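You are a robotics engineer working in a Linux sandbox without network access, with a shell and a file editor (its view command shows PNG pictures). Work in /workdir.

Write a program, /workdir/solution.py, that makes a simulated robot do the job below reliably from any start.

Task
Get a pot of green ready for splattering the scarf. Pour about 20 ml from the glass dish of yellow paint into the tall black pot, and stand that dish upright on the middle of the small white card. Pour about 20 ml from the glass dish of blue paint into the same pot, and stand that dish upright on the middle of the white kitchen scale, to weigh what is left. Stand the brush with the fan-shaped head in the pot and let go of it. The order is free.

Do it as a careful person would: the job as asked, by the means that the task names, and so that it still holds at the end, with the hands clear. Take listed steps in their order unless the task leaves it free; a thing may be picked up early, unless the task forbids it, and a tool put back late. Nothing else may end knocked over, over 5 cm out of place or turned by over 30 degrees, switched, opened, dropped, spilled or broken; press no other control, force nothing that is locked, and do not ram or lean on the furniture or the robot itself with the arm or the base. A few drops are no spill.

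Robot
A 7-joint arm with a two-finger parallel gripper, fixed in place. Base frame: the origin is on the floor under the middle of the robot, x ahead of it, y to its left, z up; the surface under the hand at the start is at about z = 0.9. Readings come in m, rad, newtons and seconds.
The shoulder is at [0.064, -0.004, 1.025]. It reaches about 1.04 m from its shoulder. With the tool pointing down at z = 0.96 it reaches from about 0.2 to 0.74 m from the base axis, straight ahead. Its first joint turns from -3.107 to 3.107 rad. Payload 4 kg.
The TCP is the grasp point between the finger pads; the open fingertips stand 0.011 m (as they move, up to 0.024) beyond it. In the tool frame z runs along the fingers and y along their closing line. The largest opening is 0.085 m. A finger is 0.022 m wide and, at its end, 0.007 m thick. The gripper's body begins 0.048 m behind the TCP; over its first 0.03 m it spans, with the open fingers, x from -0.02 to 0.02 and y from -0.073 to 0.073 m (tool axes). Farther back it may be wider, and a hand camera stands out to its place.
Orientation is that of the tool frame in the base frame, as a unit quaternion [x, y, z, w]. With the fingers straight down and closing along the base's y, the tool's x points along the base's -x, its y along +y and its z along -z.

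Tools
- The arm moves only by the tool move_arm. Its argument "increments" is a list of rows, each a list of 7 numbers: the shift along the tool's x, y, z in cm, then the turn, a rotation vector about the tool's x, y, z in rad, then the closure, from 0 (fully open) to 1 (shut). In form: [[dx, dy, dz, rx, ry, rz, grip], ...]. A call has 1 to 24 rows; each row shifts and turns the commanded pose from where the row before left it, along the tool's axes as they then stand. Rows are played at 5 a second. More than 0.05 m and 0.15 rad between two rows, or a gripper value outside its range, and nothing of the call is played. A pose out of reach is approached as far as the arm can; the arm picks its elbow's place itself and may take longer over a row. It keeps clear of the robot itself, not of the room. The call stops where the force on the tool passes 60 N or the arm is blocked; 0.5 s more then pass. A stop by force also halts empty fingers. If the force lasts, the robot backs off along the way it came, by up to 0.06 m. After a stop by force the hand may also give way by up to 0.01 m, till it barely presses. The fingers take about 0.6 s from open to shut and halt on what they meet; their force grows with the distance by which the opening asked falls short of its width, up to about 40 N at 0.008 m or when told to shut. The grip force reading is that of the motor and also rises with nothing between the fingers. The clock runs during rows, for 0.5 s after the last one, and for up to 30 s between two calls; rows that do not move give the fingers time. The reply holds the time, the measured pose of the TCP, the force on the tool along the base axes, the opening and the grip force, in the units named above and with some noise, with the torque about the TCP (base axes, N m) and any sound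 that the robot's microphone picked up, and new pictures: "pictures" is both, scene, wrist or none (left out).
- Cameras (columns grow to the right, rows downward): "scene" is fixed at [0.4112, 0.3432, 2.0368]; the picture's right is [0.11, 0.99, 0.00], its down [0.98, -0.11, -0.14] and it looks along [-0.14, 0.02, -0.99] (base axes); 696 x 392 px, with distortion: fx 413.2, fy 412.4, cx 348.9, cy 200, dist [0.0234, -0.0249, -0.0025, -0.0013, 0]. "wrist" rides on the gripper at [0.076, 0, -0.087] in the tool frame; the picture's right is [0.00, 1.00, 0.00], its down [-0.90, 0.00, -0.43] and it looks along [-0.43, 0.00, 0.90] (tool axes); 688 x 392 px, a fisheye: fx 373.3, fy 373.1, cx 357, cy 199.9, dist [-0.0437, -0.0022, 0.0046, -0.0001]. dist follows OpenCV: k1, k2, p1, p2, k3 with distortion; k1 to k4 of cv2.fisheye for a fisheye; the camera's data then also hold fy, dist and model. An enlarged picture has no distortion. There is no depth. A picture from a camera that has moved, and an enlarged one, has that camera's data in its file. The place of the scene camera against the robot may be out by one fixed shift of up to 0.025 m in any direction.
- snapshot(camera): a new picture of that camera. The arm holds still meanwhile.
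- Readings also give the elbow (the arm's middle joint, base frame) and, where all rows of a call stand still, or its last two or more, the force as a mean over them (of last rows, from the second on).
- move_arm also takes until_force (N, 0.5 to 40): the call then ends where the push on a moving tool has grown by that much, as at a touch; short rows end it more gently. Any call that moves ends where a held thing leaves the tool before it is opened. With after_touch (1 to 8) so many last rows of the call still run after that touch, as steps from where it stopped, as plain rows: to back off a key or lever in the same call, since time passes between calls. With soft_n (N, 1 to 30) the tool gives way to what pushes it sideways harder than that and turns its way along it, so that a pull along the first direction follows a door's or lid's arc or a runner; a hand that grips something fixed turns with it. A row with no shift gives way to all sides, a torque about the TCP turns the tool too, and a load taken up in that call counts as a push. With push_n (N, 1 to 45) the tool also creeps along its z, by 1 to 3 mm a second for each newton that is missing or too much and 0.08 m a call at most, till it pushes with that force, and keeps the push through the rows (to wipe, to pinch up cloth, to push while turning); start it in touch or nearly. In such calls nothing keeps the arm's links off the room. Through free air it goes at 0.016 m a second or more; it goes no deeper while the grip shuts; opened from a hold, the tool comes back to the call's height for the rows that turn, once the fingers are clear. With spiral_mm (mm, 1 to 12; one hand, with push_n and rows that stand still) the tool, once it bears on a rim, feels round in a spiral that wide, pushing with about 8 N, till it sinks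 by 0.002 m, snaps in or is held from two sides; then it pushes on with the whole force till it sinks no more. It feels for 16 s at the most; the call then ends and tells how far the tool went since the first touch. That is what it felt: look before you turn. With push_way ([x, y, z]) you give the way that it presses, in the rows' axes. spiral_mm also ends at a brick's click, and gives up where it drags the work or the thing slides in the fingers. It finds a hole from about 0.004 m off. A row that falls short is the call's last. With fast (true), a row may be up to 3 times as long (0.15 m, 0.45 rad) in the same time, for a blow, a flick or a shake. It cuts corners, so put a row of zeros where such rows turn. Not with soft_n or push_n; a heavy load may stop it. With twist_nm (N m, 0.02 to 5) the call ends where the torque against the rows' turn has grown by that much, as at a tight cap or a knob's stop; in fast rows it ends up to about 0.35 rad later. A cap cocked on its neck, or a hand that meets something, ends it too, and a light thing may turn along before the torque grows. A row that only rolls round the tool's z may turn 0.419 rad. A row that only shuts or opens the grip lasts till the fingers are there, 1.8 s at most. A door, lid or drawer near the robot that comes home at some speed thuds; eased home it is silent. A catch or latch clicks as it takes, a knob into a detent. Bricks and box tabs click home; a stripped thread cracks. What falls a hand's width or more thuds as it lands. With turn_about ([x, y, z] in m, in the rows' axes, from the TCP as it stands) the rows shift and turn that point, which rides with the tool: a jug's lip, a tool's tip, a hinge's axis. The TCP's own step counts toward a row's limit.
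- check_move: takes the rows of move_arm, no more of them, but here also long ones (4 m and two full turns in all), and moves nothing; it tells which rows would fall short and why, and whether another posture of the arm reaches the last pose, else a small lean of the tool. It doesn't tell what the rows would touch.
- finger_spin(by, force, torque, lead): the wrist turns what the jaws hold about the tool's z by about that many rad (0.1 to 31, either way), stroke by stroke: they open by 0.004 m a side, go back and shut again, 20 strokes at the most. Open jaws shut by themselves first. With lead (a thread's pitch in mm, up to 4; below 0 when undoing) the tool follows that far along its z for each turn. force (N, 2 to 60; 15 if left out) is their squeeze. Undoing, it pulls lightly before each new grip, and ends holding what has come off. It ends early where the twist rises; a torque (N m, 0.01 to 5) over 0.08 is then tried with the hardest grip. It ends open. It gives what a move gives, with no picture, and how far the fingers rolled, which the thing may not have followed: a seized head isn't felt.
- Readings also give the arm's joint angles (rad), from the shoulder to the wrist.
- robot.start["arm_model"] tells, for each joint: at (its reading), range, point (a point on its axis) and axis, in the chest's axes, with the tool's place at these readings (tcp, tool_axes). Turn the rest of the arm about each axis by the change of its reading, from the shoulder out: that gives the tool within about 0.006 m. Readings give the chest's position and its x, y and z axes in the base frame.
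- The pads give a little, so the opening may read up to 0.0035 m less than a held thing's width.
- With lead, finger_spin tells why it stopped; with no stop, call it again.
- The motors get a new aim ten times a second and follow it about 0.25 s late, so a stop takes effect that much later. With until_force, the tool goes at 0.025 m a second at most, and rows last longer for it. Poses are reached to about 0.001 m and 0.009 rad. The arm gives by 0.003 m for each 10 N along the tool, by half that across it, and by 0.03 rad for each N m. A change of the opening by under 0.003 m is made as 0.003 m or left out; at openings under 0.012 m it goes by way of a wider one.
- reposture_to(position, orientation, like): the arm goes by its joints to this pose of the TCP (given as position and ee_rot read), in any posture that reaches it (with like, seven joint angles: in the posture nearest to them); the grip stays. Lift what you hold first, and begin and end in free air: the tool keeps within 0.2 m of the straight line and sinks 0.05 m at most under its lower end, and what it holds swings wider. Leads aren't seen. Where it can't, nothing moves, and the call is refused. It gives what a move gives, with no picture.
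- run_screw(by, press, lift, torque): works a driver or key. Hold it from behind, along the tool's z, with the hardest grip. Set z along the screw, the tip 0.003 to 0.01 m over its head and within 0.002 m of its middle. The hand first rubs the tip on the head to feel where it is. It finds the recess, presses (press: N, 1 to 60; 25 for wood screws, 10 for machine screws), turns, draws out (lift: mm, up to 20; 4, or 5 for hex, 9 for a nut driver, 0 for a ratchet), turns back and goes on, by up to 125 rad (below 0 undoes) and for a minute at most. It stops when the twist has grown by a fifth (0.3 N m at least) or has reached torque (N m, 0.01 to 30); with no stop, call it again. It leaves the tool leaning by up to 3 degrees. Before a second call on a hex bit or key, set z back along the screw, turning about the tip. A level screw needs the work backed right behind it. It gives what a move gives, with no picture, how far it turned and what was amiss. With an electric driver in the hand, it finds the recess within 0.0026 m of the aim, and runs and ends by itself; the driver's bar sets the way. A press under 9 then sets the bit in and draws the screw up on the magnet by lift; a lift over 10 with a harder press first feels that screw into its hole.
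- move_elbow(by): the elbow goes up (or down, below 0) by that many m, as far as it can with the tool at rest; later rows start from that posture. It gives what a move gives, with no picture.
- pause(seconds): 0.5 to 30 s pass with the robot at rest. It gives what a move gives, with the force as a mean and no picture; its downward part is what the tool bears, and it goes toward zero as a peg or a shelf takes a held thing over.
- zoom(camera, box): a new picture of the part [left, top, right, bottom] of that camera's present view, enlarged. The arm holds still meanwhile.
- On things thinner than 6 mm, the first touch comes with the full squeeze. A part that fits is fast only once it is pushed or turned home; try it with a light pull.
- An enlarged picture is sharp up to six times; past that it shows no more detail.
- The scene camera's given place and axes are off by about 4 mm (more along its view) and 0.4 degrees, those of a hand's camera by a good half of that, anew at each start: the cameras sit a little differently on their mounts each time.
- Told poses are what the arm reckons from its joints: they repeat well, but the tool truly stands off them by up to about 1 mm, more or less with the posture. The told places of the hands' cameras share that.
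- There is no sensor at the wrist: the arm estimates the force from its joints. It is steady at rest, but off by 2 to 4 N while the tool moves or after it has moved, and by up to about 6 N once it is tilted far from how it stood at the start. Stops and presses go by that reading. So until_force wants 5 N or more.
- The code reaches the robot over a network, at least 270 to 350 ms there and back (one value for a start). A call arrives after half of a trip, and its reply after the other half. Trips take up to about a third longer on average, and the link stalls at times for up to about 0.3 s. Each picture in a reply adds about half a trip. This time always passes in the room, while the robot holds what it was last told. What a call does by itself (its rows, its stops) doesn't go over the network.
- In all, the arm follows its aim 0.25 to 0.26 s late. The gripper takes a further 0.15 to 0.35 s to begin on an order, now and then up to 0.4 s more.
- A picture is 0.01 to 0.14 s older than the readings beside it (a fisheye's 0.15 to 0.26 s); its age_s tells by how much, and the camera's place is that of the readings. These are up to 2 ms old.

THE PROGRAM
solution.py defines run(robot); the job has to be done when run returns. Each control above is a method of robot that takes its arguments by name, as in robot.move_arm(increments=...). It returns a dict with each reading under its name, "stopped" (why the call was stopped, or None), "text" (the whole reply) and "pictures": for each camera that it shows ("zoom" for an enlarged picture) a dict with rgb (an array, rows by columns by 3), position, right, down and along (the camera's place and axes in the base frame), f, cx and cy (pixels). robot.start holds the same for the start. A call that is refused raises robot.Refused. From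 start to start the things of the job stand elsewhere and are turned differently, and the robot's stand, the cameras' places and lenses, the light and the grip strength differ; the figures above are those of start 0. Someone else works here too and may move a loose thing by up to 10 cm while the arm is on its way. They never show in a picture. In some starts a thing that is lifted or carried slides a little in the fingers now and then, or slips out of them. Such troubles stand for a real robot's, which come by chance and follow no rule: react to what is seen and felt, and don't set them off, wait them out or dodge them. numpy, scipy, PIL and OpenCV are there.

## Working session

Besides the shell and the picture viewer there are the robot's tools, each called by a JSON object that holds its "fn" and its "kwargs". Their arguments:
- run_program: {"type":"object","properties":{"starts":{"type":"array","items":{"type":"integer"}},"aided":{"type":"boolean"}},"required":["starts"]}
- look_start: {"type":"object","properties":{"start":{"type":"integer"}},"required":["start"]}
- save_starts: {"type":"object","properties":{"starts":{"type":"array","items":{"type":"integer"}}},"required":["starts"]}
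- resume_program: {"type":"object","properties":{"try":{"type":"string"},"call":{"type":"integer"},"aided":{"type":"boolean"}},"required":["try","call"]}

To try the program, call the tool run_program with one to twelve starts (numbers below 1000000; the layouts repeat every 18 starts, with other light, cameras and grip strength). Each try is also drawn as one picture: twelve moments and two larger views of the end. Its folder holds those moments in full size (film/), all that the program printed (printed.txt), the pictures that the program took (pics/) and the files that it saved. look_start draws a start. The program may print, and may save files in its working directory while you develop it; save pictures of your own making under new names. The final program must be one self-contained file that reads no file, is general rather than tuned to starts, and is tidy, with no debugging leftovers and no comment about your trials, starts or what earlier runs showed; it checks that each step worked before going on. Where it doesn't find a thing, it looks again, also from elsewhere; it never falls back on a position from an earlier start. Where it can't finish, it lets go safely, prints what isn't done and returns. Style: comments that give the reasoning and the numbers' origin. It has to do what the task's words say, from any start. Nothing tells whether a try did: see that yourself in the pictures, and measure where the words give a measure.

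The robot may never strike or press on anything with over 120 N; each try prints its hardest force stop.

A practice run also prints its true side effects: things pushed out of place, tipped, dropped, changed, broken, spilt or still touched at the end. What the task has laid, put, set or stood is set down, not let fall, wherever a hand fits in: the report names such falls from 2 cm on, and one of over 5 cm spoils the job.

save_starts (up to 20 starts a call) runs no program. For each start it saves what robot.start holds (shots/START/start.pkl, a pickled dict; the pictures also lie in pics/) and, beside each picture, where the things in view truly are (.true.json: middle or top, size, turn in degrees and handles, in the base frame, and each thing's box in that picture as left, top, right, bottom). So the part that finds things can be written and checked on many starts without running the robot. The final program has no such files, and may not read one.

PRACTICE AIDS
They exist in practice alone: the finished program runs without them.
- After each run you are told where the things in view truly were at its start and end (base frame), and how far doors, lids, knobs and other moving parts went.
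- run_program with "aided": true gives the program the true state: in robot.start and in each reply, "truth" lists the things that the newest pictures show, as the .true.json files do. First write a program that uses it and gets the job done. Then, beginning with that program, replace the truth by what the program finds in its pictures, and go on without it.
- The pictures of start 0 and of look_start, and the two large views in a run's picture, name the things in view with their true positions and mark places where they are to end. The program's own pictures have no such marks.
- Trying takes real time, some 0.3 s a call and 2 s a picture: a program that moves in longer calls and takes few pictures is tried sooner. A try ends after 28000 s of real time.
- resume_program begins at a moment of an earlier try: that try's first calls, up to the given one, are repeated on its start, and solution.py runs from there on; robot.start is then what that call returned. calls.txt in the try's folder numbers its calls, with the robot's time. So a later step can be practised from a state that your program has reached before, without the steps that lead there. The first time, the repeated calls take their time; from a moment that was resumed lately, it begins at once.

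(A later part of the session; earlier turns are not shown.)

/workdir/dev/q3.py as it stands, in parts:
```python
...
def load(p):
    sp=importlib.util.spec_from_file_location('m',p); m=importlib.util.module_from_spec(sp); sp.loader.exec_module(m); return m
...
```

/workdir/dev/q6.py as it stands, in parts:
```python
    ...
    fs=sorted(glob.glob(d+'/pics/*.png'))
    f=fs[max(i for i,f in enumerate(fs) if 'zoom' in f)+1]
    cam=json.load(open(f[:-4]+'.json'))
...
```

```bash
cd /workdir/dev; cat q8.py; sed -i "s/if 'zoom' in f)+1\]/if 'zoom' in f and i<len(fs)-1)+1]/" q6.py; python3 q6.py 036; head -c 900 ../runs/036_start322/printed.txt;  head -c 900 ../runs/036_start438/printed.txt
```

```text
import sys,glob,pickle,numpy as np
sys.dont_write_bytecode=True
sys.path.insert(0,'/workdir')
import solution as S
for d in sys.argv[1:]:
    log=pickle.load(open('/workdir/runs/'+d+'/log.pkl','rb')); st=log[0]['rep']; rd=st
    w=st['pictures']['wrist']; se=S.side_error(S.Picture(w,st,True)); g=S.white_balance(w['rgb']); print(d)
    for i,e in enumerate(log):
        if e['name'] in('move_arm','reposture_to','pause'): rd=e['rep']
        if e['name']=='zoom' and 'gauge' in e['at']:
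            p=S.Picture(e['rep']['pictures']['zoom'],rd,True,g,None,se); pose=S.Pose.of(rd['position'],p.axes,0.0)
            T=[t for t in e['rep'].get('truth') or [] if 'paint dish' in t['name']]
            t=min(T,key=lambda t:np.linalg.norm(np.array(t['centre'])-pose.tcp)) if T else None
            guess=S.Rim(pose.where(S.RIM_OVER_TCP*S.UP@S.tool_axes(0,S.LEAN)),pose.yaw,S.LEAN-pose.lean)
            s,rim=S.fit_rim(p,guess,True)
            print(' ',i,e['at'].split('>')[-3].split(':')[0].ljust(10),'lean %.1f'%np.degrees(pose.lean),'sup',s,'pitch %.1f'%np.degrees(rim.pitch),t and (t['name'][:4],'true tilt',t['tilt'],t['foot_top_z'],round(1000*(t['foot_top_z'][1]-t['foot_top_z'][0]))))
  gauge t=24 pick_dish yellow rim [ 0.9  0.  -4.4] lean 20.1 depth 14.2 slid False seat [-117.8  111.3]
  gauge t=32 check_grip yellow rim [ 1.5  0.  -5.1] lean 20.1 depth 14.0 slid False seat [-117.6  111.8]
  gauge t=41 check_grip yellow rim [  1.3   0.  -10.4] lean 19.3 depth 15.3 slid True seat [-119.9  107.7]
Trouble: the yellow dish had slid in the fingers.
  gauge t=80 pick_dish yellow rim [ 1.5 -0.  -5. ] lean 19.8 depth 14.2 slid False seat [-117.8  111. ]
Trouble: the dish has slipped out of the fingers.
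  gauge t=102 pick_dish yellow rim [ 1.3  0.  -5. ] lean 20.0 depth 13.0 slid False seat [-117.8  110.8]
  gauge t=110 check_grip yellow rim [ 0.9  0.  -5. ] lean 20.0 depth 13.0 slid False seat [-117.4  111.9]
  gauge t=118 check_grip yellow rim [ 0.   0.  -5.3] lean 20.0 depth 13.1 slid False seat [-117.6  111.8]
  gauge t=143 pour yellow rim [ 1.3  0.  -8.8] lean 15.1 depth   gauge t=25 pick_dish yellow rim [ 0.3  0.  -4.2] lean 19.9 depth 14.4 slid False seat [-117.9  112.3]
  gauge t=33 check_grip yellow rim [ 0.1  0.  -5.3] lean 19.9 depth 14.9 slid False seat [-117.5  113. ]
  gauge t=43 check_grip yellow rim [-1.5  0.  -5.7] lean 19.9 depth 14.8 slid False seat [-117.5  113.3]
  gauge t=68 pour yellow rim [-1.7  0.  -5.1] lean 19.9 depth 22.3 slid False seat [-117.8  113.9]
  gauge t=77 stand_dish yellow rim [-0.9  0.  -4.9] lean 20.5 depth 22.7 slid True seat [-118.8  114.1]
  gauge t=95 stand_dish yellow rim [-0.2  0.  -5.9] lean 20.5 depth 22.2 slid False seat [-119.1  112.9]
By its level, about 22 ml of the yellow is poured; the dish stands 3 mm from the middle of the card.
  gauge t=124 pick_dish blue rim [-0.4  0.  -3.9] lean 20.2 depth 12.2 slid False seat [-117.5  112.8]
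Trouble: the dish has slipped out of the fingers.
  gauge t=146 pick_dish 
```

View /workdir/m.png

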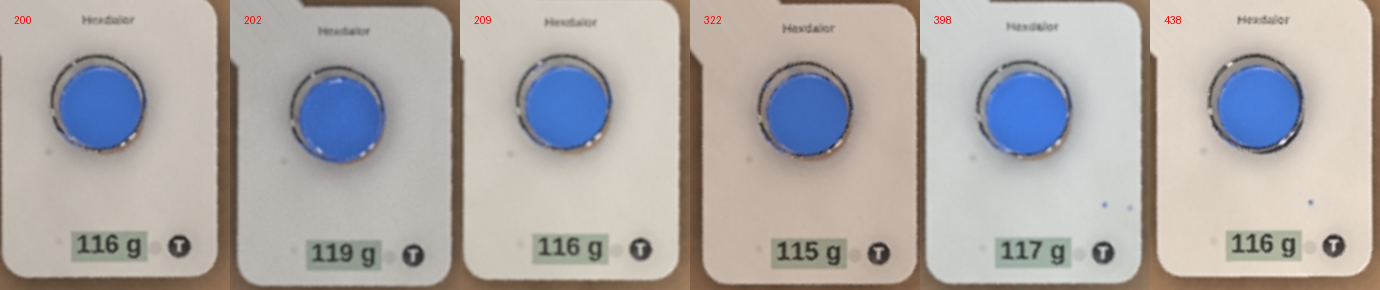

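View /workdir/m2.png

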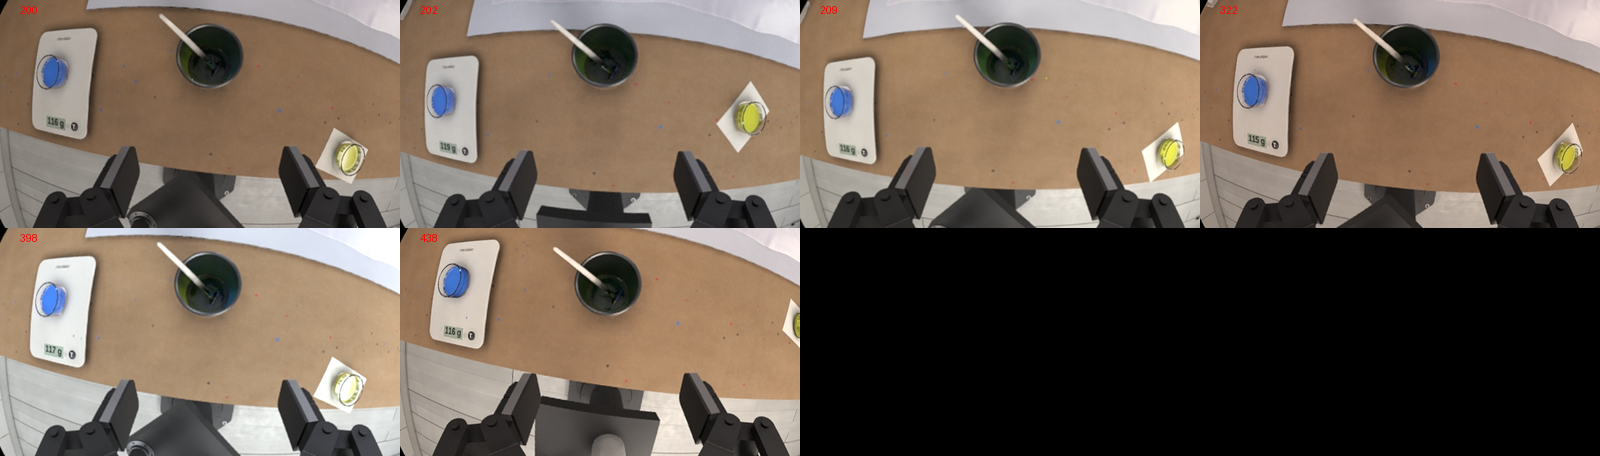

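```bash
cd /workdir/dev; cat > q14.py <<'EOF'
import sys,glob,pickle,numpy as np
sys.dont_write_bytecode=True
from scipy.spatial.transform import Rotation
for d in sys.argv[1:]:
    log=pickle.load(open('/workdir/runs/'+d+'/log.pkl','rb')); rd=log[0]['rep']; print(d)
    for i,e in enumerate(log):
        if e['name'] in('move_arm','reposture_to','pause'):
            rd=e['rep']
            if rd['stopped'] and 'touch' not in rd['stopped'] and 'push' not in rd['stopped']: print('   ',i,'STOP',rd['stopped'],np.round(rd['position'],3))
        if e['name']=='zoom' and 'gauge' in e['at']:
            A=Rotation.from_quat(rd['ee_rot']).as_matrix(); tcp=np.array(rd['position'])
            T=[t for t in e['rep'].get('truth') or [] if 'paint dish' in t['name']]
            if not T: continue
            t=min(T,key=lambda t:np.linalg.norm(np.array(t['centre'])-tcp))
            print(' ',i,'t=%.0f'%rd['clock'],e['at'].split('>')[-3].split(':')[0].ljust(10),t['name'][:4],'lean %.1f'%np.degrees(np.arctan2(A[2,0],-A[2,2])),'open %.1f F %.0f'%(rd['opening']*1000,rd['gripper_force']),'tilt',t['tilt'],'in tool',((np.array(t['centre'])-tcp)@A*1000).round(0))
EOF
python3 q14.py 036_start202 036_start322 036_start209 036_start438
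```

```text
036_start202
  10 t=23 _g         yell lean 20.3 open 85.3 F 0 tilt 0 in tool [-1.  1. 12.]
  13 t=31 _g         yell lean 19.8 open 66.1 F 33 tilt 1 in tool [-1. -0.  9.]
    18 STOP stopped in row 10: the force on the tool changed by as much as was asked; the commanded pose now lies on the row's line, as far along as the tool got [ 0.576 -0.086  0.927]
    19 STOP stopped in row 6: the force on the tool changed by as much as was asked; the commanded pose now lies on the row's line, as far along as the tool got [ 0.575 -0.086  0.926]
  32 t=65 _g         yell lean 20.3 open 85.3 F 0 tilt 0 in tool [-3.  0. 13.]
  35 t=73 _g         yell lean 20.0 open 66.1 F 35 tilt 1 in tool [-3.  0. 13.]
  40 t=82 _g         yell lean 20.5 open 66.1 F 35 tilt 2 in tool [-2. -0. 12.]
  48 t=107 _g         yell lean 20.4 open 66.1 F 34 tilt 2 in tool [-2. -1. 13.]
  52 t=114 _g         yell lean 19.9 open 66.1 F 35 tilt 1 in tool [-2.  1. 13.]
    58 STOP stopped in row 10: the force on the tool changed by as much as was asked; the commanded pose now lies on the row's line, as far along as the tool got [ 0.502 -0.262  0.931]
    59 STOP stopped in row 6: the force on the tool changed by as much as was asked; the commanded pose now lies on the row's line, as far along as the tool got [ 0.502 -0.262  0.931]
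  61 t=132 _g         yell lean 20.5 open 85.3 F 0 tilt 0 in tool [-3. -0. 11.]
  75 t=154 _g         blue lean 20.0 open 85.3 F 0 tilt 0 in tool [-2.  0. 13.]
  78 t=162 _g         blue lean 20.1 open 67.3 F 33 tilt 1 in tool [-8.  1. 28.]
    83 STOP stopped in row 10: the force on the tool changed by as much as was asked; the commanded pose now lies on the row's line, as far along as the tool got [0.583 0.181 0.947]
    84 STOP stopped in row 6: the force on the tool changed by as much as was asked; the commanded pose now lies on the row's line, as far along as the tool got [0.583 0.182 0.947]
  97 t=195 _g         blue lean 20.0 open 85.3 F 0 tilt 0 in tool [-2. -1. 12.]
  100 t=202 _g         blue lean 19.9 open 66.7 F 35 tilt 0 in tool [-2.  0. 12.]
  105 t=211 _g         blue lean 20.3 open 66.7 F 34 tilt 1 in tool [-2. -0. 12.]
  112 t=233 _g         blue lean 19.7 open 66.1 F 33 tilt 2 in tool [-0. -1.  9.]
  115 t=238 _g         blue lean 20.1 open 66.1 F 32 tilt 0 in tool [1. 0. 4.]
    121 STOP stopped in row 10: the force on the tool changed by as much as was asked; the commanded pose now lies on the row's line, as far along as the tool got [0.496 0.369 0.94 ]
    122 STOP stopped in row 7: the force on the tool changed by as much as was asked; the commanded pose now lies on the row's line, as far along as the tool got [0.495 0.369 0.94 ]
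  124 t=256 _g         blue lean 19.6 open 84.7 F 0 tilt 0 in tool [0. 1. 4.]
    137 STOP stopped in row 13: the force on the tool changed by as much as was asked; the commanded pose now lies on the row's line, as far along as the tool got [ 0.417 -0.02   0.925]
    138 STOP stopped in row 5: the force on the tool changed by as much as was asked; the commanded pose now lies on the row's line, as far along as the tool got [ 0.416 -0.02   0.925]
    151 STOP stopped in row 9: the force on the tool changed by as much as was asked; the commanded pose now lies on the row's line, as far along as the tool got [0.564 0.028 1.073]
    152 STOP stopped in row 5: the force on the tool changed by as much as was asked; the commanded pose now lies on the row's line, as far along as the tool got [0.564 0.028 1.073]
036_start322
  10 t=24 _g         yell lean 20.1 open 85.3 F 0 tilt 0 in tool [-1. -2. 13.]
  13 t=32 _g         yell lean 19.9 open 66.3 F 28 tilt 0 in tool [-1. -0. 13.]
  18 t=41 _g         yell lean 20.3 open 66.0 F 28 tilt 2 in tool [-0. -0.  8.]
    24 STOP stopped in row 10: the force on the tool changed by as much as was asked; the commanded pose now lies on the row's line, as far along as the tool got [0.543 0.306 0.926]
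    25 STOP stopped in row 6: the force on the tool changed by as much as was asked; the commanded pose now lies on the row's line, as far along as the tool got [0.543 0.306 0.926]
  38 t=80 _g         yell lean 19.8 open 85.3 F 0 tilt 0 in tool [-1. -3. 12.]
    40 STOP stopped in row 10: the held thing left the tool; the commanded pose is now the measured one [0.544 0.304 0.998]
  52 t=102 _g         yell lean 20.0 open 84.7 F 0 tilt 0 in tool [-2. -2. 12.]
  55 t=110 _g         yell lean 19.9 open 66.3 F 30 tilt 0 in tool [-2. -1. 13.]
  60 t=118 _g         yell lean 20.2 open 66.3 F 29 tilt 0 in tool [-1.  0. 13.]
  68 t=143 _g         yell lean 19.8 open 66.0 F 29 tilt 5 in tool [ 2. -0. 10.]
  69 t=143 _g         yell lean 19.8 open 66.0 F 29 tilt 5 in tool [ 2. -0. 10.]
    75 STOP stopped in row 13: the force on the tool changed by as much as was asked; the commanded pose now lies on the row's line, as far along as the tool got [0.549 0.307 0.922]
    76 STOP stopped in row 6: the force on the tool changed by as much as was asked; the commanded pose now lies on the row's line, as far along as the tool got [0.549 0.307 0.922]
  89 t=182 _g         yell lean 20.1 open 84.7 F 0 tilt 0 in tool [ 0. -1. 13.]
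  92 t=190 _g         yell lean 20.1 open 66.3 F 30 tilt 9 in tool [-4. -0. 31.]
    97 STOP stopped in row 10: the force on the tool changed by as much as was asked; the commanded pose now lies on the row's line, as far along as the tool got [0.549 0.306 0.95 ]
    98 STOP stopped in row 6: the force on the tool changed by as much as was asked; the commanded pose now lies on the row's line, as far along as the tool got [0.549 0.306 0.95 ]
  111 t=222 _g         yell lean 20.1 open 85.3 F 0 tilt 0 in tool [-1. -1. 13.]
  114 t=230 _g         yell lean 19.7 open 66.0 F 29 tilt 1 in tool [ 0. -0.  8.]
  119 t=239 _g         yell lean 19.3 open 66.0 F 29 tilt 0 in tool [1. 0. 4.]
  127 t=264 _g         yell lean 20.1 open 66.0 F 29 tilt 1 in tool [2. 1. 5.]
  131 t=272 _g         yell lean 20.0 open 66.0 F 28 tilt 1 in tool [ 2. -1.  4.]
    137 STOP stopped in row 10: the force on the tool changed by as much as was asked; the commanded pose now lies on the row's line, as far along as the tool got [0.585 0.088 0.922]
    138 STOP stopped in row 6: the force on the tool changed by as much as was asked; the commanded pose now lies on the row's line, as far along as the tool got [0.585 0.088 0.922]
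  140 t=290 _g         yell lean 20.5 open 84.7 F 0 tilt 0 in tool [ 1. -1.  3.]
  154 t=316 _g         blue lean 20.0 open 84.7 F 0 tilt 0 in tool [-1.  0. 12.]
  157 t=324 _g         blue lean 20.0 open 68.3 F 30 tilt 0 in tool [ 0. -0. 12.]
  162 t=333 _g         blue lean 19.7 open 68.3 F 30 tilt 0 in tool [-0.  0. 12.]
  169 t=356 _g         blue lean 20.1 open 68.3 F 30 tilt 0 in tool [ 0. -0. 12.]
  172 t=360 _g         blue lean 20.2 open 68.3 F 30 tilt 0 in tool [ 0. -0. 13.]
    178 STOP stopped in row 11: the force on the tool changed by as much as was asked; the commanded pose now lies on the row's line, as far along as the tool got [0.162 0.61  0.948]
    179 STOP stopped in row 6: the force on the tool changed by as much as was asked; the commanded pose now lies on the row's line, as far along as the tool got [0.162 0.609 0.948]
  181 t=377 _g         blue lean 19.9 open 85.3 F 0 tilt 0 in tool [-0. -1. 13.]
    195 STOP stopped in row 13: the force on the tool changed by as much as was asked; the commanded pose now lies on the row's line, as far along as the tool got [0.26  0.43  0.925]
    196 STOP stopped in row 5: the force on the tool changed by as much as was asked; the commanded pose now lies on the row's line, as far along as the tool got [0.26  0.43  0.925]
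    209 STOP stopped in row 9: the force on the tool changed by as much as was asked; the commanded pose now lies on the row's line, as far along as the tool got [0.423 0.435 1.077]
    210 STOP stopped in row 5: the force on the tool changed by as much as was asked; the commanded pose now lies on the row's line, as far along as the tool got [0.423 0.436 1.077]
036_start209
  10 t=24 _g         yell lean 20.1 open 85.1 F 0 tilt 0 in tool [-4.  1. 11.]
  13 t=32 _g         yell lean 20.1 open 68.0 F 28 tilt 0 in tool [-4. -1. 12.]
  18 t=41 _g         yell lean 20.0 open 67.3 F 26 tilt 1 in tool [-5. -0. 12.]
  26 t=66 _g         yell lean 20.4 open 67.3 F 26 tilt 1 in tool [-4. -0. 13.]
  30 t=74 _g         yell lean 20.0 open 67.3 F 26 tilt 1 in tool [-4. -0. 12.]
    36 STOP stopped in row 11: the force on the tool changed by as much as was asked; the commanded pose now lies on the row's line, as far along as the tool got [0.569 0.012 0.932]
    37 STOP stopped in row 6: the force on the tool changed by as much as was asked; the commanded pose now lies on the row's line, as far along as the tool got [0.569 0.012 0.932]
  39 t=92 _g         yell lean 19.9 open 85.1 F 0 tilt 0 in tool [-4. -1. 12.]
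  52 t=112 _g         blue lean 20.0 open 85.1 F 0 tilt 0 in tool [-3.  0. 11.]
  55 t=120 _g         blue lean 20.2 open 66.1 F 26 tilt 3 in tool [-4. -1. 10.]
    60 STOP stopped in row 10: the force on the tool changed by as much as was asked; the commanded pose now lies on the row's line, as far along as the tool got [0.276 0.448 0.93 ]
    61 STOP stopped in row 6: the force on the tool changed by as much as was asked; the commanded pose now lies on the row's line, as far along as the tool got [0.276 0.448 0.93 ]
  74 t=153 _g         blue lean 19.9 open 85.1 F 0 tilt 0 in tool [-2. -0. 11.]
  77 t=161 _g         blue lean 20.0 open 66.1 F 28 tilt 0 in tool [-4. -0. 11.]
  82 t=170 _g         blue lean 19.8 open 66.1 F 28 tilt 0 in tool [-2.  0. 11.]
  89 t=193 _g         blue lean 19.9 open 66.1 F 27 tilt 4 in tool [-1.  0. 12.]
  90 t=193 _g         blue lean 19.9 open 66.1 F 27 tilt 4 in tool [-1.  0. 12.]
    95 STOP stopped in row 10: the force on the tool changed by as much as was asked; the commanded pose now lies on the row's line, as far along as the tool got [0.274 0.445 0.929]
    96 STOP stopped in row 6: the force on the tool changed by as much as was asked; the commanded pose now lies on the row's line, as far along as the tool got [0.273 0.445 0.929]
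  109 t=229 _g         blue lean 20.4 open 85.1 F 0 tilt 0 in tool [-3.  0. 11.]
  112 t=237 _g         blue lean 20.0 open 66.1 F 28 tilt 0 in tool [-4. -0. 12.]
  117 t=246 _g         blue lean 20.4 open 66.1 F 28 tilt 0 in tool [-3. -0. 12.]
  124 t=269 _g         blue lean 20.4 open 66.1 F 28 tilt 1 in tool [-3.  0. 12.]
  127 t=273 _g         blue lean 20.4 open 66.1 F 27 tilt 0 in tool [-3.  1. 11.]
    133 STOP stopped in row 10: the force on the tool changed by as much as was asked; the commanded pose now lies on the row's line, as far along as the tool got [0.126 0.58  0.948]
    134 STOP stopped in row 6: the force on the tool changed by as much as was asked; the commanded pose now lies on the row's line, as far along as the tool got [0.126 0.579 0.948]
  136 t=291 _g         blue lean 20.6 open 85.1 F 0 tilt 0 in tool [-3. -1. 12.]
    149 STOP stopped in row 13: the force on the tool changed by as much as was asked; the commanded pose now lies on the row's line, as far along as the tool got [0.367 0.168 0.925]
    150 STOP stopped in row 4: the force on the tool changed by as much as was asked; the commanded pose now lies on the row's line, as far along as the tool got [0.367 0.168 0.925]
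    163 STOP stopped in row 9: the force on the tool changed by as much as was asked; the commanded pose now lies on the row's line, as far along as the tool got [0.421 0.375 1.073]
    164 STOP stopped in row 5: the force on the tool changed by as much as was asked; the commanded pose now lies on the row's line, as far along as the tool got [0.42  0.374 1.073]
036_start438
  10 t=25 _g         yell lean 19.9 open 85.2 F 0 tilt 0 in tool [-7. -1. 11.]
  13 t=33 _g         yell lean 20.1 open 68.4 F 41 tilt 0 in tool [-7. -1. 11.]
  18 t=43 _g         yell lean 19.8 open 68.4 F 42 tilt 0 in tool [-6. -0. 10.]
  26 t=68 _g         yell lean 19.7 open 68.4 F 41 tilt 0 in tool [-6.  0. 11.]
  30 t=77 _g         yell lean 20.0 open 67.9 F 39 tilt 2 in tool [-8. -0. 11.]
    36 STOP stopped in row 11: the force on the tool changed by as much as was asked; the commanded pose now lies on the row's line, as far along as the tool got [ 0.489 -0.432  0.932]
    37 STOP stopped in row 6: the force on the tool changed by as much as was asked; the commanded pose now lies on the row's line, as far along as the tool got [ 0.488 -0.431  0.932]
  39 t=95 _g         yell lean 20.5 open 85.2 F 0 tilt 0 in tool [-8. -1. 10.]
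  54 t=124 _g         blue lean 20.2 open 85.2 F 0 tilt 0 in tool [-6. -2. 11.]
    56 STOP stopped in row 9: the held thing left the tool; the commanded pose is now the measured one [0.487 0.212 0.987]
  68 t=146 _g         blue lean 19.9 open 84.7 F 0 tilt 0 in tool [-6. -2. 11.]
  71 t=154 _g         blue lean 19.9 open 66.7 F 38 tilt 1 in tool [-6. -0. 12.]
  76 t=163 _g         blue lean 19.8 open 66.0 F 36 tilt 2 in tool [-7. -0.  8.]
    81 STOP stopped in row 9: the force on the tool changed by as much as was asked; the commanded pose now lies on the row's line, as far along as the tool got [0.494 0.214 0.936]
    82 STOP stopped in row 6: the force on the tool changed by as much as was asked; the commanded pose now lies on the row's line, as far along as the tool got [0.494 0.214 0.936]
  95 t=199 _g         blue lean 19.8 open 85.2 F 0 tilt 0 in tool [-5. -1. 11.]
  98 t=207 _g         blue lean 20.3 open 68.4 F 42 tilt 1 in tool [-5. -1. 12.]
  103 t=216 _g         blue lean 19.8 open 66.5 F 35 tilt 1 in tool [-5. -0. 11.]
  110 t=239 _g         blue lean 19.6 open 66.0 F 34 tilt 5 in tool [-4.  0. 11.]
  111 t=239 _g         blue lean 19.6 open 66.0 F 34 tilt 5 in tool [-4.  0. 11.]
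    116 STOP stopped in row 7: the force on the tool changed by as much as was asked; the commanded pose now lies on the row's line, as far along as the tool got [0.495 0.212 0.932]
    117 STOP stopped in row 6: the force on the tool changed by as much as was asked; the commanded pose now lies on the row's line, as far along as the tool got [0.494 0.212 0.932]
  131 t=278 _g         blue lean 19.6 open 85.2 F 0 tilt 0 in tool [-6. -1. 11.]
  134 t=286 _g         blue lean 20.2 open 66.0 F 41 tilt 0 in tool [-6.  0. 11.]
  139 t=295 _g         blue lean 19.8 open 66.0 F 42 tilt 3 in tool [-5. -0.  8.]
    144 STOP stopped in row 9: the force on the tool changed by as much as was asked; the commanded pose now lies on the row's line, as far along as the tool got [0.499 0.216 0.928]
    145 STOP stopped in row 6: the force on the tool changed by as much as was asked; the commanded pose now lies on the row's line, as far along as the tool got [0.499 0.216 0.928]
  158 t=331 _g         blue lean 19.7 open 85.2 F 0 tilt 0 in tool [-5. -2. 10.]
  161 t=338 _g         blue lean 19.7 open 66.0 F 41 tilt 0 in tool [-6.  0. 10.]
  166 t=348 _g         blue lean 19.9 open 66.0 F 42 tilt 0 in tool [-6.  0. 11.]
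  173 t=370 _g         blue lean 19.8 open 66.0 F 42 tilt 0 in tool [-5.  0. 10.]
  176 t=375 _g         blue lean 20.0 open 66.0 F 42 tilt 0 in tool [-6.  1. 11.]
    182 STOP stopped in row 10: the force on the tool changed by as much as was asked; the commanded pose now lies on the row's line, as far along as the tool got [0.45  0.373 0.948]
    183 STOP stopped in row 6: the force on the tool changed by as much as was asked; the commanded pose now lies on the row's line, as far along as the tool got [0.45  0.372 0.948]
  185 t=393 _g         blue lean 19.5 open 85.2 F 0 tilt 0 in tool [-6. -0. 11.]
    200 STOP stopped in row 13: the force on the tool changed by as much as was asked; the commanded pose now lies on the row's line, as far along as the tool got [ 0.341 -0.14   0.925]
    201 STOP stopped in row 4: the force on the tool changed by as much as was asked; the commanded pose now lies on the row's line, as far along as the tool got [ 0.341 -0.14   0.925]
    214 STOP stopped in row 8: the force on the tool changed by as much as was asked; the commanded pose now lies on the row's line, as far along as the tool got [0.449 0.054 1.076]
    215 STOP stopped in row 5: the force on the tool changed by as much as was asked; the commanded pose now lies on the row's line, as far along as the tool got [0.448 0.054 1.075]
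```

```bash
cd /workdir; ls runs/*/log.pkl | wc -l; ls runs | tr '\n' ' '; head -30 runs/033_start398/calls.txt | cut -c1-220; ls runs/033_start398; cat runs/033_start398/pics/013_zoom.json 2>/dev/null | head -c 600
```

```text
71
002_start0 003_start2 003_start4 004_start0 005_start12 006_start0 007_start1 007_start2 007_start3 007_start4 008_start2 008_start4 008_start5 008_start6 008_start7 008_start8 009_start10 009_start11 009_start12 009_start9 010_start10 011_start10 012_start10 012_start13 012_start14 012_start15 012_start16 012_start17 013_start10 014_start10 015_start10 016_start1012 016_start19 016_start25 016_start28 016_start54018 016_start723 017_start28 017_start54018 017_start723 018_start110 018_start113 018_start114 018_start116 018_start117 018_start119 018_start120 018_start121 018_start122 018_start123 018_start124 018_start125 019_start113 019_start116 019_start119 019_start122 019_start123 019_start54018 020_start11 020_start2 020_start7 021_start200 021_start201 021_start202 021_start203 021_start204 021_start205 021_start206 021_start207 021_start208 022_start209 022_start210 022_start211 022_start212 022_start213 022_start214 022_start215 022_start216 022_start217 032_start2 032_start6 033_start322 033_start333 033_start350 033_start369 033_start375 033_start385 033_start389 033_start395 033_start398 033_start404 033_start429 033_start438 034_start398 034_start438 035_start202 035_start204 035_start210 035_start438 036_start200 036_start202 036_start209 036_start322 036_start398 036_start438 1 11.9 s reposture_to
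2 13.3 s move_arm
3 13.7 s snapshot
4 14.3 s check_move
5 17.3 s move_arm
6 19.5 s move_arm
7 19.8 s snapshot
8 21.4 s move_arm
9 24.4 s move_arm
10 24.7 s zoom
11 26.9 s move_arm
12 32.0 s move_arm
13 32.3 s zoom
14 35.0 s move_arm
15 35.3 s snapshot
16 36.0 s check_move
17 40.6 s move_arm
18 40.9 s zoom
19 41.5 s snapshot
20 43.1 s move_arm
21 46.7 s move_arm
22 50.3 s move_arm
23 56.1 s pause
24 61.5 s move_arm
25 65.3 s pause
26 65.6 s zoom
27 69.7 s move_arm
28 73.5 s move_arm
29 73.8 s snapshot
30 75.2 s zoom
calls.txt
film
film.png
pics
printed.txt
solution.py
{"position": [0.4703, 0.3598, 1.0372], "right": [0.9997, -0.0223, 0.0001], "down": [-0.0222, -0.9949, 0.0979], "along": [-0.0021, -0.0979, -0.9952], "f": 770.3, "cx": 335.4, "cy": 205.5, "age_s": 0.17}
```

```bash
cd /workdir/dev; cat > q15.py <<'EOF'
import sys,glob,pickle,numpy as np
sys.dont_write_bytecode=True
from scipy.spatial.transform import Rotation
for f in sorted(glob.glob('/workdir/runs/*/log.pkl')):
    try: log=pickle.load(open(f,'rb'))
    except Exception as e: continue
    if not isinstance(log,list) or not isinstance(log[0],dict) or 'rep' not in log[0]: continue
    ep=[];cur=None;prev=None
    for i,e in enumerate(log):
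        r=e['rep']
        if e['name'] not in ('move_arm','pause') or 'opening' not in r: continue
        o=r['opening']
        if 0.06<o<0.072 and r['gripper_force']>10:
            if cur is None: cur=[];ep.append((r['position'][2],r['gripper_force'],cur))
            cur.append(o*1000)
        else: cur=None
    for z,F,c in ep:
        c=np.array(c); keep=[c[0]]+[b for a,b in zip(c,c[1:]) if abs(a-b)>0.25]
        print(f.split('/')[-2].ljust(14),'z %.1f F %2.0f n %2d'%(1000*(z-0.9),F,len(c)),np.round(keep,1))
EOF
python3 q15.py
```

```text
006_start0     z 31.0 F 40 n 16 [66.9]
006_start0     z 30.4 F 40 n 14 [67.5]
007_start1     z 31.3 F 34 n 21 [68.4 68.  67.1]
007_start1     z 31.2 F 34 n 21 [68.4 67.7 66.8]
007_start2     z 31.2 F 38 n 15 [68.  67.2]
007_start2     z 31.4 F 38 n  1 [68.]
007_start3     z 30.7 F 32 n 27 [67.1 66. ]
007_start3     z 30.9 F 32 n 15 [67.1 66. ]
007_start4     z 31.2 F 33 n 21 [67.9 67.5 66.3]
007_start4     z 30.5 F 32 n 15 [67.9]
008_start2     z 31.2 F 38 n 16 [68.  67.2]
008_start2     z 30.7 F 38 n 14 [68.  67.6]
008_start4     z 31.0 F 33 n  1 [67.9]
008_start4     z 31.3 F 32 n  1 [65.9]
008_start4     z 30.5 F 33 n 15 [67.5 66.7]
008_start4     z 31.3 F 33 n 14 [67.9]
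008_start5     z 31.1 F 41 n 22 [68.4]
008_start5     z 31.1 F 41 n 20 [67.9]
008_start6     z 30.8 F 26 n 16 [68.4]
008_start6     z 30.8 F 27 n 14 [68.4]
008_start7     z 30.7 F 28 n 22 [68.  66.9 65.9]
008_start7     z 30.4 F 28 n 20 [66.3 65.9]
008_start8     z 31.3 F 34 n 22 [67.7]
008_start8     z 31.7 F 33 n 14 [67.7]
009_start10    z 31.0 F 32 n 36 [66.  66.4]
009_start10    z 31.1 F 32 n 34 [68.4 68. ]
009_start11    z 31.2 F 30 n 23 [68.]
009_start11    z 31.1 F 30 n 21 [67.2]
009_start12    z 30.2 F 42 n 23 [66.2]
009_start12    z 30.5 F 42 n 34 [67.3]
009_start9     z 30.6 F 27 n 36 [68.5]
009_start9     z 31.0 F 27 n 21 [68.5]
010_start10    z 190.2 F 32 n  3 [68.]
011_start10    z 190.3 F 32 n 10 [68.4 68. ]
012_start10    z 30.0 F 32 n 17 [66.]
012_start10    z 29.7 F 31 n 15 [68.  67.1 66.4]
012_start13    z 30.0 F 36 n 17 [66.3 66. ]
012_start13    z 31.0 F 36 n 15 [68.  67.7 66.7]
012_start14    z 30.7 F 29 n 17 [66.4]
012_start14    z 31.1 F 29 n 15 [66.8]
012_start15    z 30.8 F 27 n 17 [67.3 67. ]
012_start15    z 29.7 F 27 n 15 [68.]
012_start16    z 29.6 F 27 n 17 [67.]
012_start16    z 29.6 F 27 n 15 [65.9]
012_start17    z 30.5 F 28 n 17 [67.1 66.3]
012_start17    z 30.8 F 28 n 15 [67.9 67.5 67.1]
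016_start1012  z 30.8 F 29 n 17 [66.9 66.1]
016_start1012  z 30.9 F 29 n  1 [68.]
016_start1012  z 29.8 F 28 n 15 [66.1]
016_start19    z 30.3 F 36 n 17 [67.5]
016_start19    z 30.6 F 36 n  8 [68.5]
016_start19    z 30.0 F 35 n  1 [67.8]
016_start19    z 30.1 F 36 n 15 [66.6]
016_start25    z 30.6 F 32 n 17 [67.9]
016_start25    z 30.9 F 32 n 15 [67.9]
016_start28    z 29.4 F 25 n 17 [66.4]
016_start28    z 30.7 F 25 n 15 [68.]
016_start54018 z 30.6 F 20 n 17 [67.2 66.5]
016_start54018 z 30.2 F 21 n 15 [67.6 66.8 66.5 66. ]
016_start723   z 30.5 F 42 n 17 [66.8]
016_start723   z 30.9 F 42 n 15 [67.2]
017_start28    z 31.0 F 24 n  8 [68.]
017_start28    z 48.2 F 25 n 15 [67.5]
017_start28    z 48.7 F 25 n 17 [67.5]
017_start54018 z 31.1 F 20 n  8 [67.6]
017_start54018 z 48.0 F 20 n  1 [67.2]
017_start54018 z 48.9 F 21 n 15 [66.8]
017_start54018 z 48.6 F 21 n 17 [66.5]
017_start723   z 30.2 F 42 n  1 [67.2]
017_start723   z 29.9 F 42 n  1 [66.]
017_start723   z 29.8 F 42 n  8 [66.4 66. ]
017_start723   z 47.9 F 42 n 15 [66.]
017_start723   z 48.0 F 42 n 17 [66.]
018_start110   z 30.6 F 44 n 17 [68.]
018_start110   z 30.2 F 43 n 15 [68.]
018_start113   z 30.0 F 22 n  1 [68.4]
018_start113   z 30.6 F 22 n 17 [67.9 66.7 66.4]
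018_start113   z 30.8 F 22 n 15 [67.9 67.6 66.7]
018_start114   z 30.3 F 44 n 17 [68.4 68. ]
018_start114   z 31.2 F 44 n 15 [68.4]
018_start116   z 30.2 F 25 n 17 [67.5 66.9 66. ]
018_start116   z 30.8 F 25 n 15 [67.5 67.2 66.3]
018_start117   z 30.3 F 40 n 17 [68.1 67.7 67.  65.9]
018_start117   z 30.5 F 40 n 15 [68.4 68.1]
018_start119   z 31.0 F 35 n 17 [68.1]
018_start119   z 30.4 F 34 n 15 [67.1]
018_start120   z 30.1 F 38 n 17 [66.4 66.1]
018_start120   z 30.1 F 38 n 21 [67.1 66.4 66.1]
018_start121   z 30.5 F 29 n 17 [66.]
018_start121   z 30.2 F 29 n 15 [68.]
018_start122   z 30.3 F 44 n 17 [66.5 66. ]
018_start122   z 30.5 F 45 n 15 [66.8 66. ]
018_start123   z 29.8 F 22 n 17 [67.3]
018_start123   z 30.2 F 22 n 15 [68.1 67.7 67.3 67. ]
018_start124   z 30.7 F 30 n  1 [66.8]
018_start124   z 30.7 F 30 n 17 [67.7 66.4]
018_start124   z 31.0 F 30 n 15 [66.4 66.1]
018_start125   z 30.2 F 44 n 17 [67.2]
018_start125   z 30.0 F 44 n 15 [67.9]
019_start113   z 30.2 F 22 n 16 [68.4]
019_start116   z 29.9 F 25 n 16 [67.5 66.9 66. ]
019_start119   z 30.0 F 35 n 16 [68.1]
019_start122   z 30.6 F 44 n 16 [66.]
019_start123   z 30.7 F 22 n  1 [67.3]
019_start123   z 30.8 F 22 n 28 [65.9]
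019_start54018 z 30.6 F 21 n 16 [67.2 66.5]
020_start11    z 30.2 F 29 n 16 [67.6]
020_start2     z 31.4 F 38 n 16 [68.4]
020_start7     z 30.4 F 28 n  1 [68.]
020_start7     z 30.7 F 27 n 16 [67.6 67.3 66.9]
032_start2     z 30.9 F 38 n 20 [68.4 67.2 66.8]
032_start6     z 30.8 F 26 n 20 [68.4]
034_start398   z 30.0 F 38 n  1 [67.8]
034_start398   z 30.7 F 38 n 17 [67.2]
034_start398   z 30.1 F 38 n 15 [67.8 65.9]
034_start438   z 30.5 F 42 n 17 [68.4 67.9]
034_start438   z 30.8 F 42 n 15 [68.4 67.7]
035_start202   z 31.0 F 35 n 16 [66.7]
035_start204   z 29.7 F 24 n 16 [68.5 65.9]
035_start210   z 30.6 F 28 n 16 [66.4 66. ]
035_start438   z 30.0 F 42 n 16 [68.4 67.9 67.2 66. ]
036_start200   z 30.6 F 29 n 17 [68.]
036_start200   z 31.0 F 29 n 15 [68.  67.1 66.8]
036_start202   z 30.7 F 35 n  8 [66.7 66.1]
036_start202   z 31.4 F 35 n 17 [66.1]
036_start202   z 30.7 F 35 n  8 [67.9 67.3]
036_start202   z 30.6 F 34 n 15 [66.7 66.1]
036_start209   z 30.6 F 28 n 17 [68.  67.3]
036_start209   z 30.3 F 28 n  8 [67.3 66.1]
036_start209   z 29.9 F 28 n 15 [66.1]
036_start209   z 30.3 F 28 n 15 [66.1]
036_start322   z 30.7 F 30 n 11 [66.6 66.3 66. ]
036_start322   z 30.3 F 30 n  1 [66.]
036_start322   z 30.6 F 30 n 17 [66.3 66. ]
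036_start322   z 30.3 F 30 n  8 [66.  66.3]
036_start322   z 30.8 F 30 n 17 [66.]
036_start322   z 30.1 F 30 n 15 [68.3]
036_start398   z 30.5 F 38 n 17 [67.8 67.2 66.6]
036_start398   z 30.0 F 38 n 15 [67.8 67.2 65.9]
036_start438   z 30.6 F 41 n 17 [68.4 67.9]
036_start438   z 30.9 F 42 n  1 [68.4]
036_start438   z 30.7 F 42 n 10 [67.7 66.7 66. ]
036_start438   z 30.8 F 42 n 15 [68.4 66.5 66. ]
036_start438   z 30.3 F 42 n 10 [66.]
036_start438   z 30.1 F 42 n 15 [66.]
```

```bash
cd /workdir/dev; cat > q16.py <<'EOF'
import sys,glob,pickle,numpy as np
sys.dont_write_bytecode=True
from scipy.spatial.transform import Rotation
tot={}
for f in sorted(glob.glob('/workdir/runs/*/log.pkl')):
    try: log=pickle.load(open(f,'rb'))
    except Exception as e: continue
    if not isinstance(log,list) or not isinstance(log[0],dict) or 'rep' not in log[0]: continue
    if not log[0]['rep'].get('truth'): continue
    rd=log[0]['rep']; ep=[];cur=None; last=None
    for i,e in enumerate(log):
        r=e['rep']
        if e['name'] in ('move_arm','pause','reposture_to'): rd=r
        held=0.06<rd['opening']<0.072 and rd['gripper_force']>10
        if not held: cur=None
        T=[t for t in r.get('truth') or [] if 'paint dish' in t['name']]
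        if e['name'] not in('zoom','snapshot') or not T: continue
        A=Rotation.from_quat(rd['ee_rot']).as_matrix(); tcp=np.array(rd['position'])
        t=min(T,key=lambda t:np.linalg.norm(np.array(t['centre'])-tcp)); x=(np.array(t['centre'])-tcp)@A*1000
        if np.linalg.norm(x)>45: continue
        row=(x[0],x[2],t.get('tilt',0),rd['opening']*1000,np.degrees(np.arctan2(A[2,0],-A[2,2])))
        if held:
            if cur is None: cur=[last] if last else []; ep.append((t['name'][0],rd['gripper_force'],cur))
            cur.append(row)
        else: last=row
    for c,F,e in ep:
        e=np.array(e); big=np.hypot(e[:,0]-e[0,0],e[:,1]-e[0,1]).max()>2.6 or (e[:,2]-np.abs(e[:,4]-20)).max()>1.9
        print('*' if big else ' ',f.split('/')[-2].ljust(14),c,'F%2.0f'%F,'open %.1f-%.1f'%(e[1,3],e[-1,3]),'dz',np.round(e[1:,1]-e[0,1]).astype(int),'tilt',e[1:,2].astype(int))
EOF
python3 q16.py
```

```text
  006_start0     y F39 open 66.9-66.9 dz [1 1 0 0 1 0 0] tilt [0 0 1 1 1 0 0]
  006_start0     b F40 open 67.5-67.5 dz [0 1 0 0 1 0 1] tilt [0 0 1 1 1 0 0]
  007_start1     y F34 open 68.4-67.1 dz [0 0 0 0 0 0 0 1 1] tilt [0 0 1 1 2 2 0 1 1]
  007_start1     b F34 open 68.4-67.7 dz [1 1 0 0 1 1 1 2 2] tilt [0 0 1 1 1 1 1 1 1]
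  007_start2     y F38 open 68.0-67.2 dz [1 1 0 0 0 1 1] tilt [0 0 1 1 0 1 1]
  007_start3     y F32 open 67.1-66.0 dz [1 0 1 1 0 0 1 0 0 0 0] tilt [0 0 2 2 2 2 1 0 0 1 1]
  007_start3     b F32 open 67.1-66.0 dz [ 0  0  1  1  0 -2 -2] tilt [0 0 0 0 1 0 0]
  007_start4     y F33 open 67.9-67.5 dz [ 0  0  0 -1  0  0  0  1  1] tilt [1 0 1 1 1 1 1 1 1]
  007_start4     b F33 open 67.9-67.9 dz [1 1 0 0 0 0 0] tilt [0 0 1 1 0 0 0]
* 008_start2     y F38 open 68.0-67.2 dz [1 0 1 1 2 2 2] tilt [1 1 1 1 0 1 1]
  008_start2     b F38 open 68.0-67.6 dz [1 1 0 0 0 1 1] tilt [0 0 1 1 0 0 0]
  008_start4     y F33 open 67.5-66.7 dz [1 0 1 0 0 1 2] tilt [0 0 1 1 0 1 1]
  008_start4     b F32 open 67.9-67.9 dz [1 1 0 0 0 0 0] tilt [0 0 1 1 1 0 0]
  008_start5     y F41 open 68.4-68.4 dz [1 1 1 0 1 1 1 1 1] tilt [0 1 1 1 0 0 1 0 0]
  008_start5     b F41 open 67.9-67.7 dz [1 1 1 1 0 0 1 1 1] tilt [1 0 0 0 0 0 0 0 0]
  008_start6     y F27 open 68.4-68.4 dz [ 1  0  0 -1  0  0  0] tilt [0 0 1 1 1 0 0]
  008_start6     b F27 open 68.4-68.4 dz [0 1 0 0 0 0 0] tilt [0 1 0 0 0 0 0]
* 008_start7     y F29 open 68.0-65.9 dz [ 1  0  1  1  0  0  1 -4 -3] tilt [0 0 2 2 0 0 1 4 4]
* 008_start7     b F28 open 66.3-65.9 dz [ 0 -5 -4 -5 -5 -5 -5 -4 -5] tilt [1 4 5 5 1 1 0 4 4]
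  008_start8     y F34 open 67.7-67.7 dz [1 0 1 1 1 1 1 1 1] tilt [1 0 1 1 1 1 1 0 0]
  008_start8     b F33 open 67.7-67.7 dz [1 1 0 0 0 1 1] tilt [0 0 1 1 1 0 0]
* 009_start10    y F32 open 66.4-66.4 dz [23 23 24 23 23 23 23 23 23 23 23 23 23 23 23 23 23 23 23 23 23 23 23 23
 23 23 23] tilt [0 0 2 2 1 1 1 1 1 1 1 1 1 1 0 0 0 0 0 0 0 0 0 0 0 1 0]
  009_start10    b F31 open 68.4-68.0 dz [1 0 0 0 0 0 0 0 0 0 0 0 0 0 1 1 1 1 1 1 1 1 1 0 0 0 0] tilt [0 1 1 1 1 1 1 1 1 1 1 1 1 1 1 1 1 1 1 1 1 1 1 1 1 1 0]
  009_start11    y F30 open 68.0-68.0 dz [1 0 0 0 0 0 0 0 0 0 0 0 0 0 0 0 0] tilt [0 1 1 1 0 0 0 0 0 0 0 0 0 0 0 2 0]
  009_start11    b F30 open 67.2-67.2 dz [1 0 1 1 1 1 1 1 1 1 1 1 1 0 0 1 1] tilt [0 0 1 1 0 0 0 0 0 0 0 0 0 0 0 0 0]
  009_start12    y F41 open 66.2-66.2 dz [0 1 0 0 1 1 1 1 1 1 1 1 1 0 0 0 0] tilt [0 0 0 0 0 0 0 0 0 0 0 0 0 0 0 0 0]
  009_start12    b F42 open 67.3-67.3 dz [0 1 0 1 0 0 0 0 1 1 0 0 0 0 0 1 0 0 0 1 0 1 1 0 0 0 0] tilt [0 0 1 1 0 0 0 0 0 0 0 0 0 0 0 0 0 0 0 0 0 0 0 0 0 0 0]
  009_start9     y F26 open 68.5-68.5 dz [ 0  0 -1 -1 -1 -1 -1 -1 -1 -1 -1 -1 -1 -1 -1 -1 -1 -1 -1 -1 -1 -1 -1  0
  0 -1  0] tilt [0 0 1 1 0 0 0 0 0 0 0 0 0 0 1 1 1 1 1 1 1 1 1 0 0 0 0]
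  009_start9     b F27 open 68.5-68.5 dz [0 0 0 0 0 0 0 0 0 0 0 0 0 1 1 0 1] tilt [0 1 0 0 1 1 1 1 1 1 1 1 1 0 0 0 0]
  010_start10    b F32 open 68.0-68.0 dz [0 0 0 0 0 0 0 1] tilt [36 36 36 36 36 36 36  1]
  011_start10    b F32 open 68.4-68.0 dz [ 0  0 -1 -1] tilt [0 1 0 0]
  012_start10    y F31 open 66.0-66.0 dz [1 1 1 1 1 1 0 1] tilt [0 0 1 1 1 0 0 1]
  012_start10    b F31 open 68.0-66.4 dz [0 1 0 0 1 1 1 1] tilt [0 0 0 0 1 0 0 1]
* 012_start13    y F35 open 66.3-66.0 dz [ 1  1  1  1  1  1  1 -3] tilt [0 0 0 0 0 0 0 3]
  012_start13    b F36 open 68.0-66.7 dz [1 2 1 1 0 1 1 0] tilt [0 0 0 0 0 1 1 1]
  012_start14    y F28 open 66.4-66.4 dz [ 0  0  0  1  0  0  0 -1] tilt [0 0 0 0 0 0 0 1]
  012_start14    b F29 open 66.8-66.8 dz [2 2 1 0 2 1 1 1] tilt [0 0 0 0 1 0 0 0]
  012_start15    y F27 open 67.3-67.0 dz [0 1 1 1 1 1 1 0] tilt [0 0 1 1 0 0 0 1]
  012_start15    b F27 open 68.0-68.0 dz [1 1 0 0 0 1 1 1] tilt [0 0 0 0 0 0 0 1]
  012_start16    y F27 open 67.0-67.0 dz [0 1 0 0 0 1 1 1] tilt [0 0 0 0 1 1 1 1]
* 012_start16    b F27 open 65.9-65.9 dz [2 2 1 1 1 2 2 2] tilt [0 0 0 0 0 0 0 1]
  012_start17    y F28 open 67.1-66.3 dz [1 1 1 1 1 1 1 0] tilt [0 0 0 0 1 1 1 1]
  012_start17    b F28 open 67.9-67.5 dz [0 1 1 1 1 0 0 1] tilt [0 0 0 0 1 0 0 0]
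  017_start28    b F25 open 68.0-68.0 dz [1 0 1] tilt [0 0 1]
  017_start28    b F25 open 67.5-67.5 dz [ 0  1  0 -1 -1  0  1  1] tilt [0 1 1 1 1 0 0 1]
  017_start28    b F25 open 67.5-67.5 dz [1 0 1 1 0 1 1 1] tilt [0 0 0 0 0 0 0 1]
  017_start54018 b F21 open 67.6-67.6 dz [1 1 0] tilt [1 1 0]
  017_start54018 b F21 open 66.8-66.8 dz [1 0 0 0 0 0 0 0] tilt [0 0 1 1 2 0 0 1]
  017_start54018 b F21 open 66.5-66.5 dz [0 0 1 1 0 1 1 1] tilt [0 1 0 0 1 0 0 0]
* 017_start723   b F41 open 66.0-66.0 dz [-2 -1 -2] tilt [3 3 1]
  017_start723   b F42 open 66.0-66.0 dz [1 1 1 1 1 0 0 0] tilt [0 0 1 1 1 0 0 0]
* 017_start723   b F42 open 66.0-66.0 dz [ 1 -4 -4 -4 -5 -4 -4 -4] tilt [0 1 1 1 1 1 1 1]
  019_start113   y F21 open 68.4-68.4 dz [1 1 1 1 0 0 1 0] tilt [1 0 1 1 1 0 0 2]
* 019_start116   y F24 open 67.5-66.0 dz [  1   1   1   1   2  -5  -5 -14] tilt [0 0 0 0 1 2 2 2]
  019_start119   y F35 open 68.1-68.1 dz [1 1 1 1 1 1 1 1] tilt [1 0 0 0 1 0 0 1]
* 019_start122   y F45 open 66.0-66.0 dz [ 2  1  1  1  1 -3 -3 -3] tilt [0 0 0 0 0 2 2 1]
* 019_start123   y F22 open 65.9-65.9 dz [ 1  0  1  0 -1 -1 -6 -6 -6 -6 -6 -6] tilt [0 0 1 1 4 4 5 5 1 6 6 0]
  019_start54018 y F20 open 67.2-66.5 dz [1 1 1 1 1 1 1 1] tilt [0 0 1 1 1 1 1 1]
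  020_start11    y F29 open 67.6-67.6 dz [1 0 0 0 1 0 0 0] tilt [0 1 0 0 0 0 0 1]
  020_start2     y F37 open 68.4-68.4 dz [1 1 1 1 0 2 2 1] tilt [0 0 1 1 0 1 1 1]
  020_start7     y F28 open 67.6-67.3 dz [1 0 0 0 0 1 1 1] tilt [1 0 1 1 1 0 0 1]
* 032_start2     y F35 open 67.2-66.8 dz [ 1  1  0  2  1 -1  2  1  1  1  2  2] tilt [1 1 0 1 0 1 2 2 2 2 2 2]
  032_start6     y F26 open 68.4-68.4 dz [ 0  1  1  1  1 -1  0  1  1  0  1  1] tilt [0 0 0 0 1 0 0 0 0 0 1 0]
  034_start398   y F38 open 67.2-67.2 dz [1 1 1 1 1 1 1 1] tilt [0 1 1 1 1 1 1 1]
* 034_start398   b F38 open 67.8-65.9 dz [ 0  1  0  0  0 -4 -4 -3] tilt [0 0 1 1 1 1 1 1]
  034_start438   y F42 open 68.4-67.9 dz [ 0  1  0  0 -1  1  1  0] tilt [0 0 2 2 2 0 0 3]
* 034_start438   b F41 open 68.4-67.7 dz [0 0 0 0 1 0 1 0] tilt [0 0 0 0 1 2 2 2]
  035_start202   y F35 open 66.7-66.7 dz [1 1 0 0 1 1 0 0] tilt [1 1 0 0 0 1 1 1]
* 035_start204   y F24 open 68.5-65.9 dz [1 1 1 2 1 0 0 0] tilt [0 1 3 3 3 4 4 2]
* 035_start210   y F28 open 66.4-66.0 dz [ 1  0  0  0  0 -1 -1 -1] tilt [0 0 0 0 1 2 2 3]
* 035_start438   y F42 open 68.4-66.0 dz [ 1  0  1  1  1 -3 -3 -3] tilt [0 1 0 0 0 2 2 2]
  036_start200   y F28 open 68.0-68.0 dz [1 1 1 1 1 1 1 0] tilt [0 1 0 0 0 0 0 0]
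  036_start200   b F28 open 68.0-66.8 dz [ 1  0 -1 -1  0  1  1  1] tilt [0 0 0 0 0 1 1 1]
* 036_start202   y F33 open 66.1-66.1 dz [-3] tilt [1]
  036_start202   y F35 open 66.1-66.1 dz [ 0  0 -1 -1  0  0  0 -1] tilt [1 1 2 2 2 1 1 1]
* 036_start202   b F33 open 67.3-67.3 dz [15] tilt [1]
* 036_start202   b F35 open 66.7-66.1 dz [ 0  0  0  0 -4 -8 -9 -8] tilt [0 0 1 1 2 0 0 0]
  036_start209   y F28 open 68.0-67.3 dz [1 1 1 1 1 1 1 1] tilt [0 0 1 1 1 1 1 1]
* 036_start209   b F26 open 66.1-66.1 dz [-1] tilt [3]
* 036_start209   b F28 open 66.1-66.1 dz [0 1 0 0 0 0] tilt [0 0 0 0 4 4]
  036_start209   b F28 open 66.1-66.1 dz [ 0  0  1  0  0 -1  0  0] tilt [0 1 0 0 1 0 0 0]
* 036_start322   y F28 open 66.3-66.0 dz [ 0  1 -5] tilt [0 0 2]
* 036_start322   y F30 open 66.3-66.0 dz [ 1  0  1  1 -2 -2] tilt [0 0 0 0 5 5]
* 036_start322   y F30 open 66.3-66.3 dz [19] tilt [9]
* 036_start322   y F29 open 66.0-66.0 dz [ -5  -9  -9  -9  -8  -9  -9 -10] tilt [1 1 0 0 1 1 1 1]
  036_start322   b F30 open 68.3-68.3 dz [0 0 0 0 0 1 1 0] tilt [0 0 0 0 0 0 0 0]
  036_start398   y F38 open 67.8-66.6 dz [0 0 1 1 1 1 1 1] tilt [0 0 0 0 1 1 1 0]
* 036_start398   b F38 open 67.8-65.9 dz [ 1  2  0  0  0  1  1 -1] tilt [1 0 0 0 1 1 1 3]
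* 036_start438   y F41 open 68.4-67.9 dz [ 1  1  0  1  1  1  1 -1] tilt [0 0 0 0 0 2 2 2]
* 036_start438   b F38 open 66.7-66.0 dz [ 1  1 -3] tilt [1 1 2]
* 036_start438   b F42 open 68.4-66.0 dz [ 0  1  0  0 -1 -1] tilt [1 0 1 1 5 5]
* 036_start438   b F41 open 66.0-66.0 dz [ 0  0 -2] tilt [0 1 3]
  036_start438   b F41 open 66.0-66.0 dz [0 1 1 1 0 1 1 0] tilt [0 0 0 0 0 0 0 1]
```

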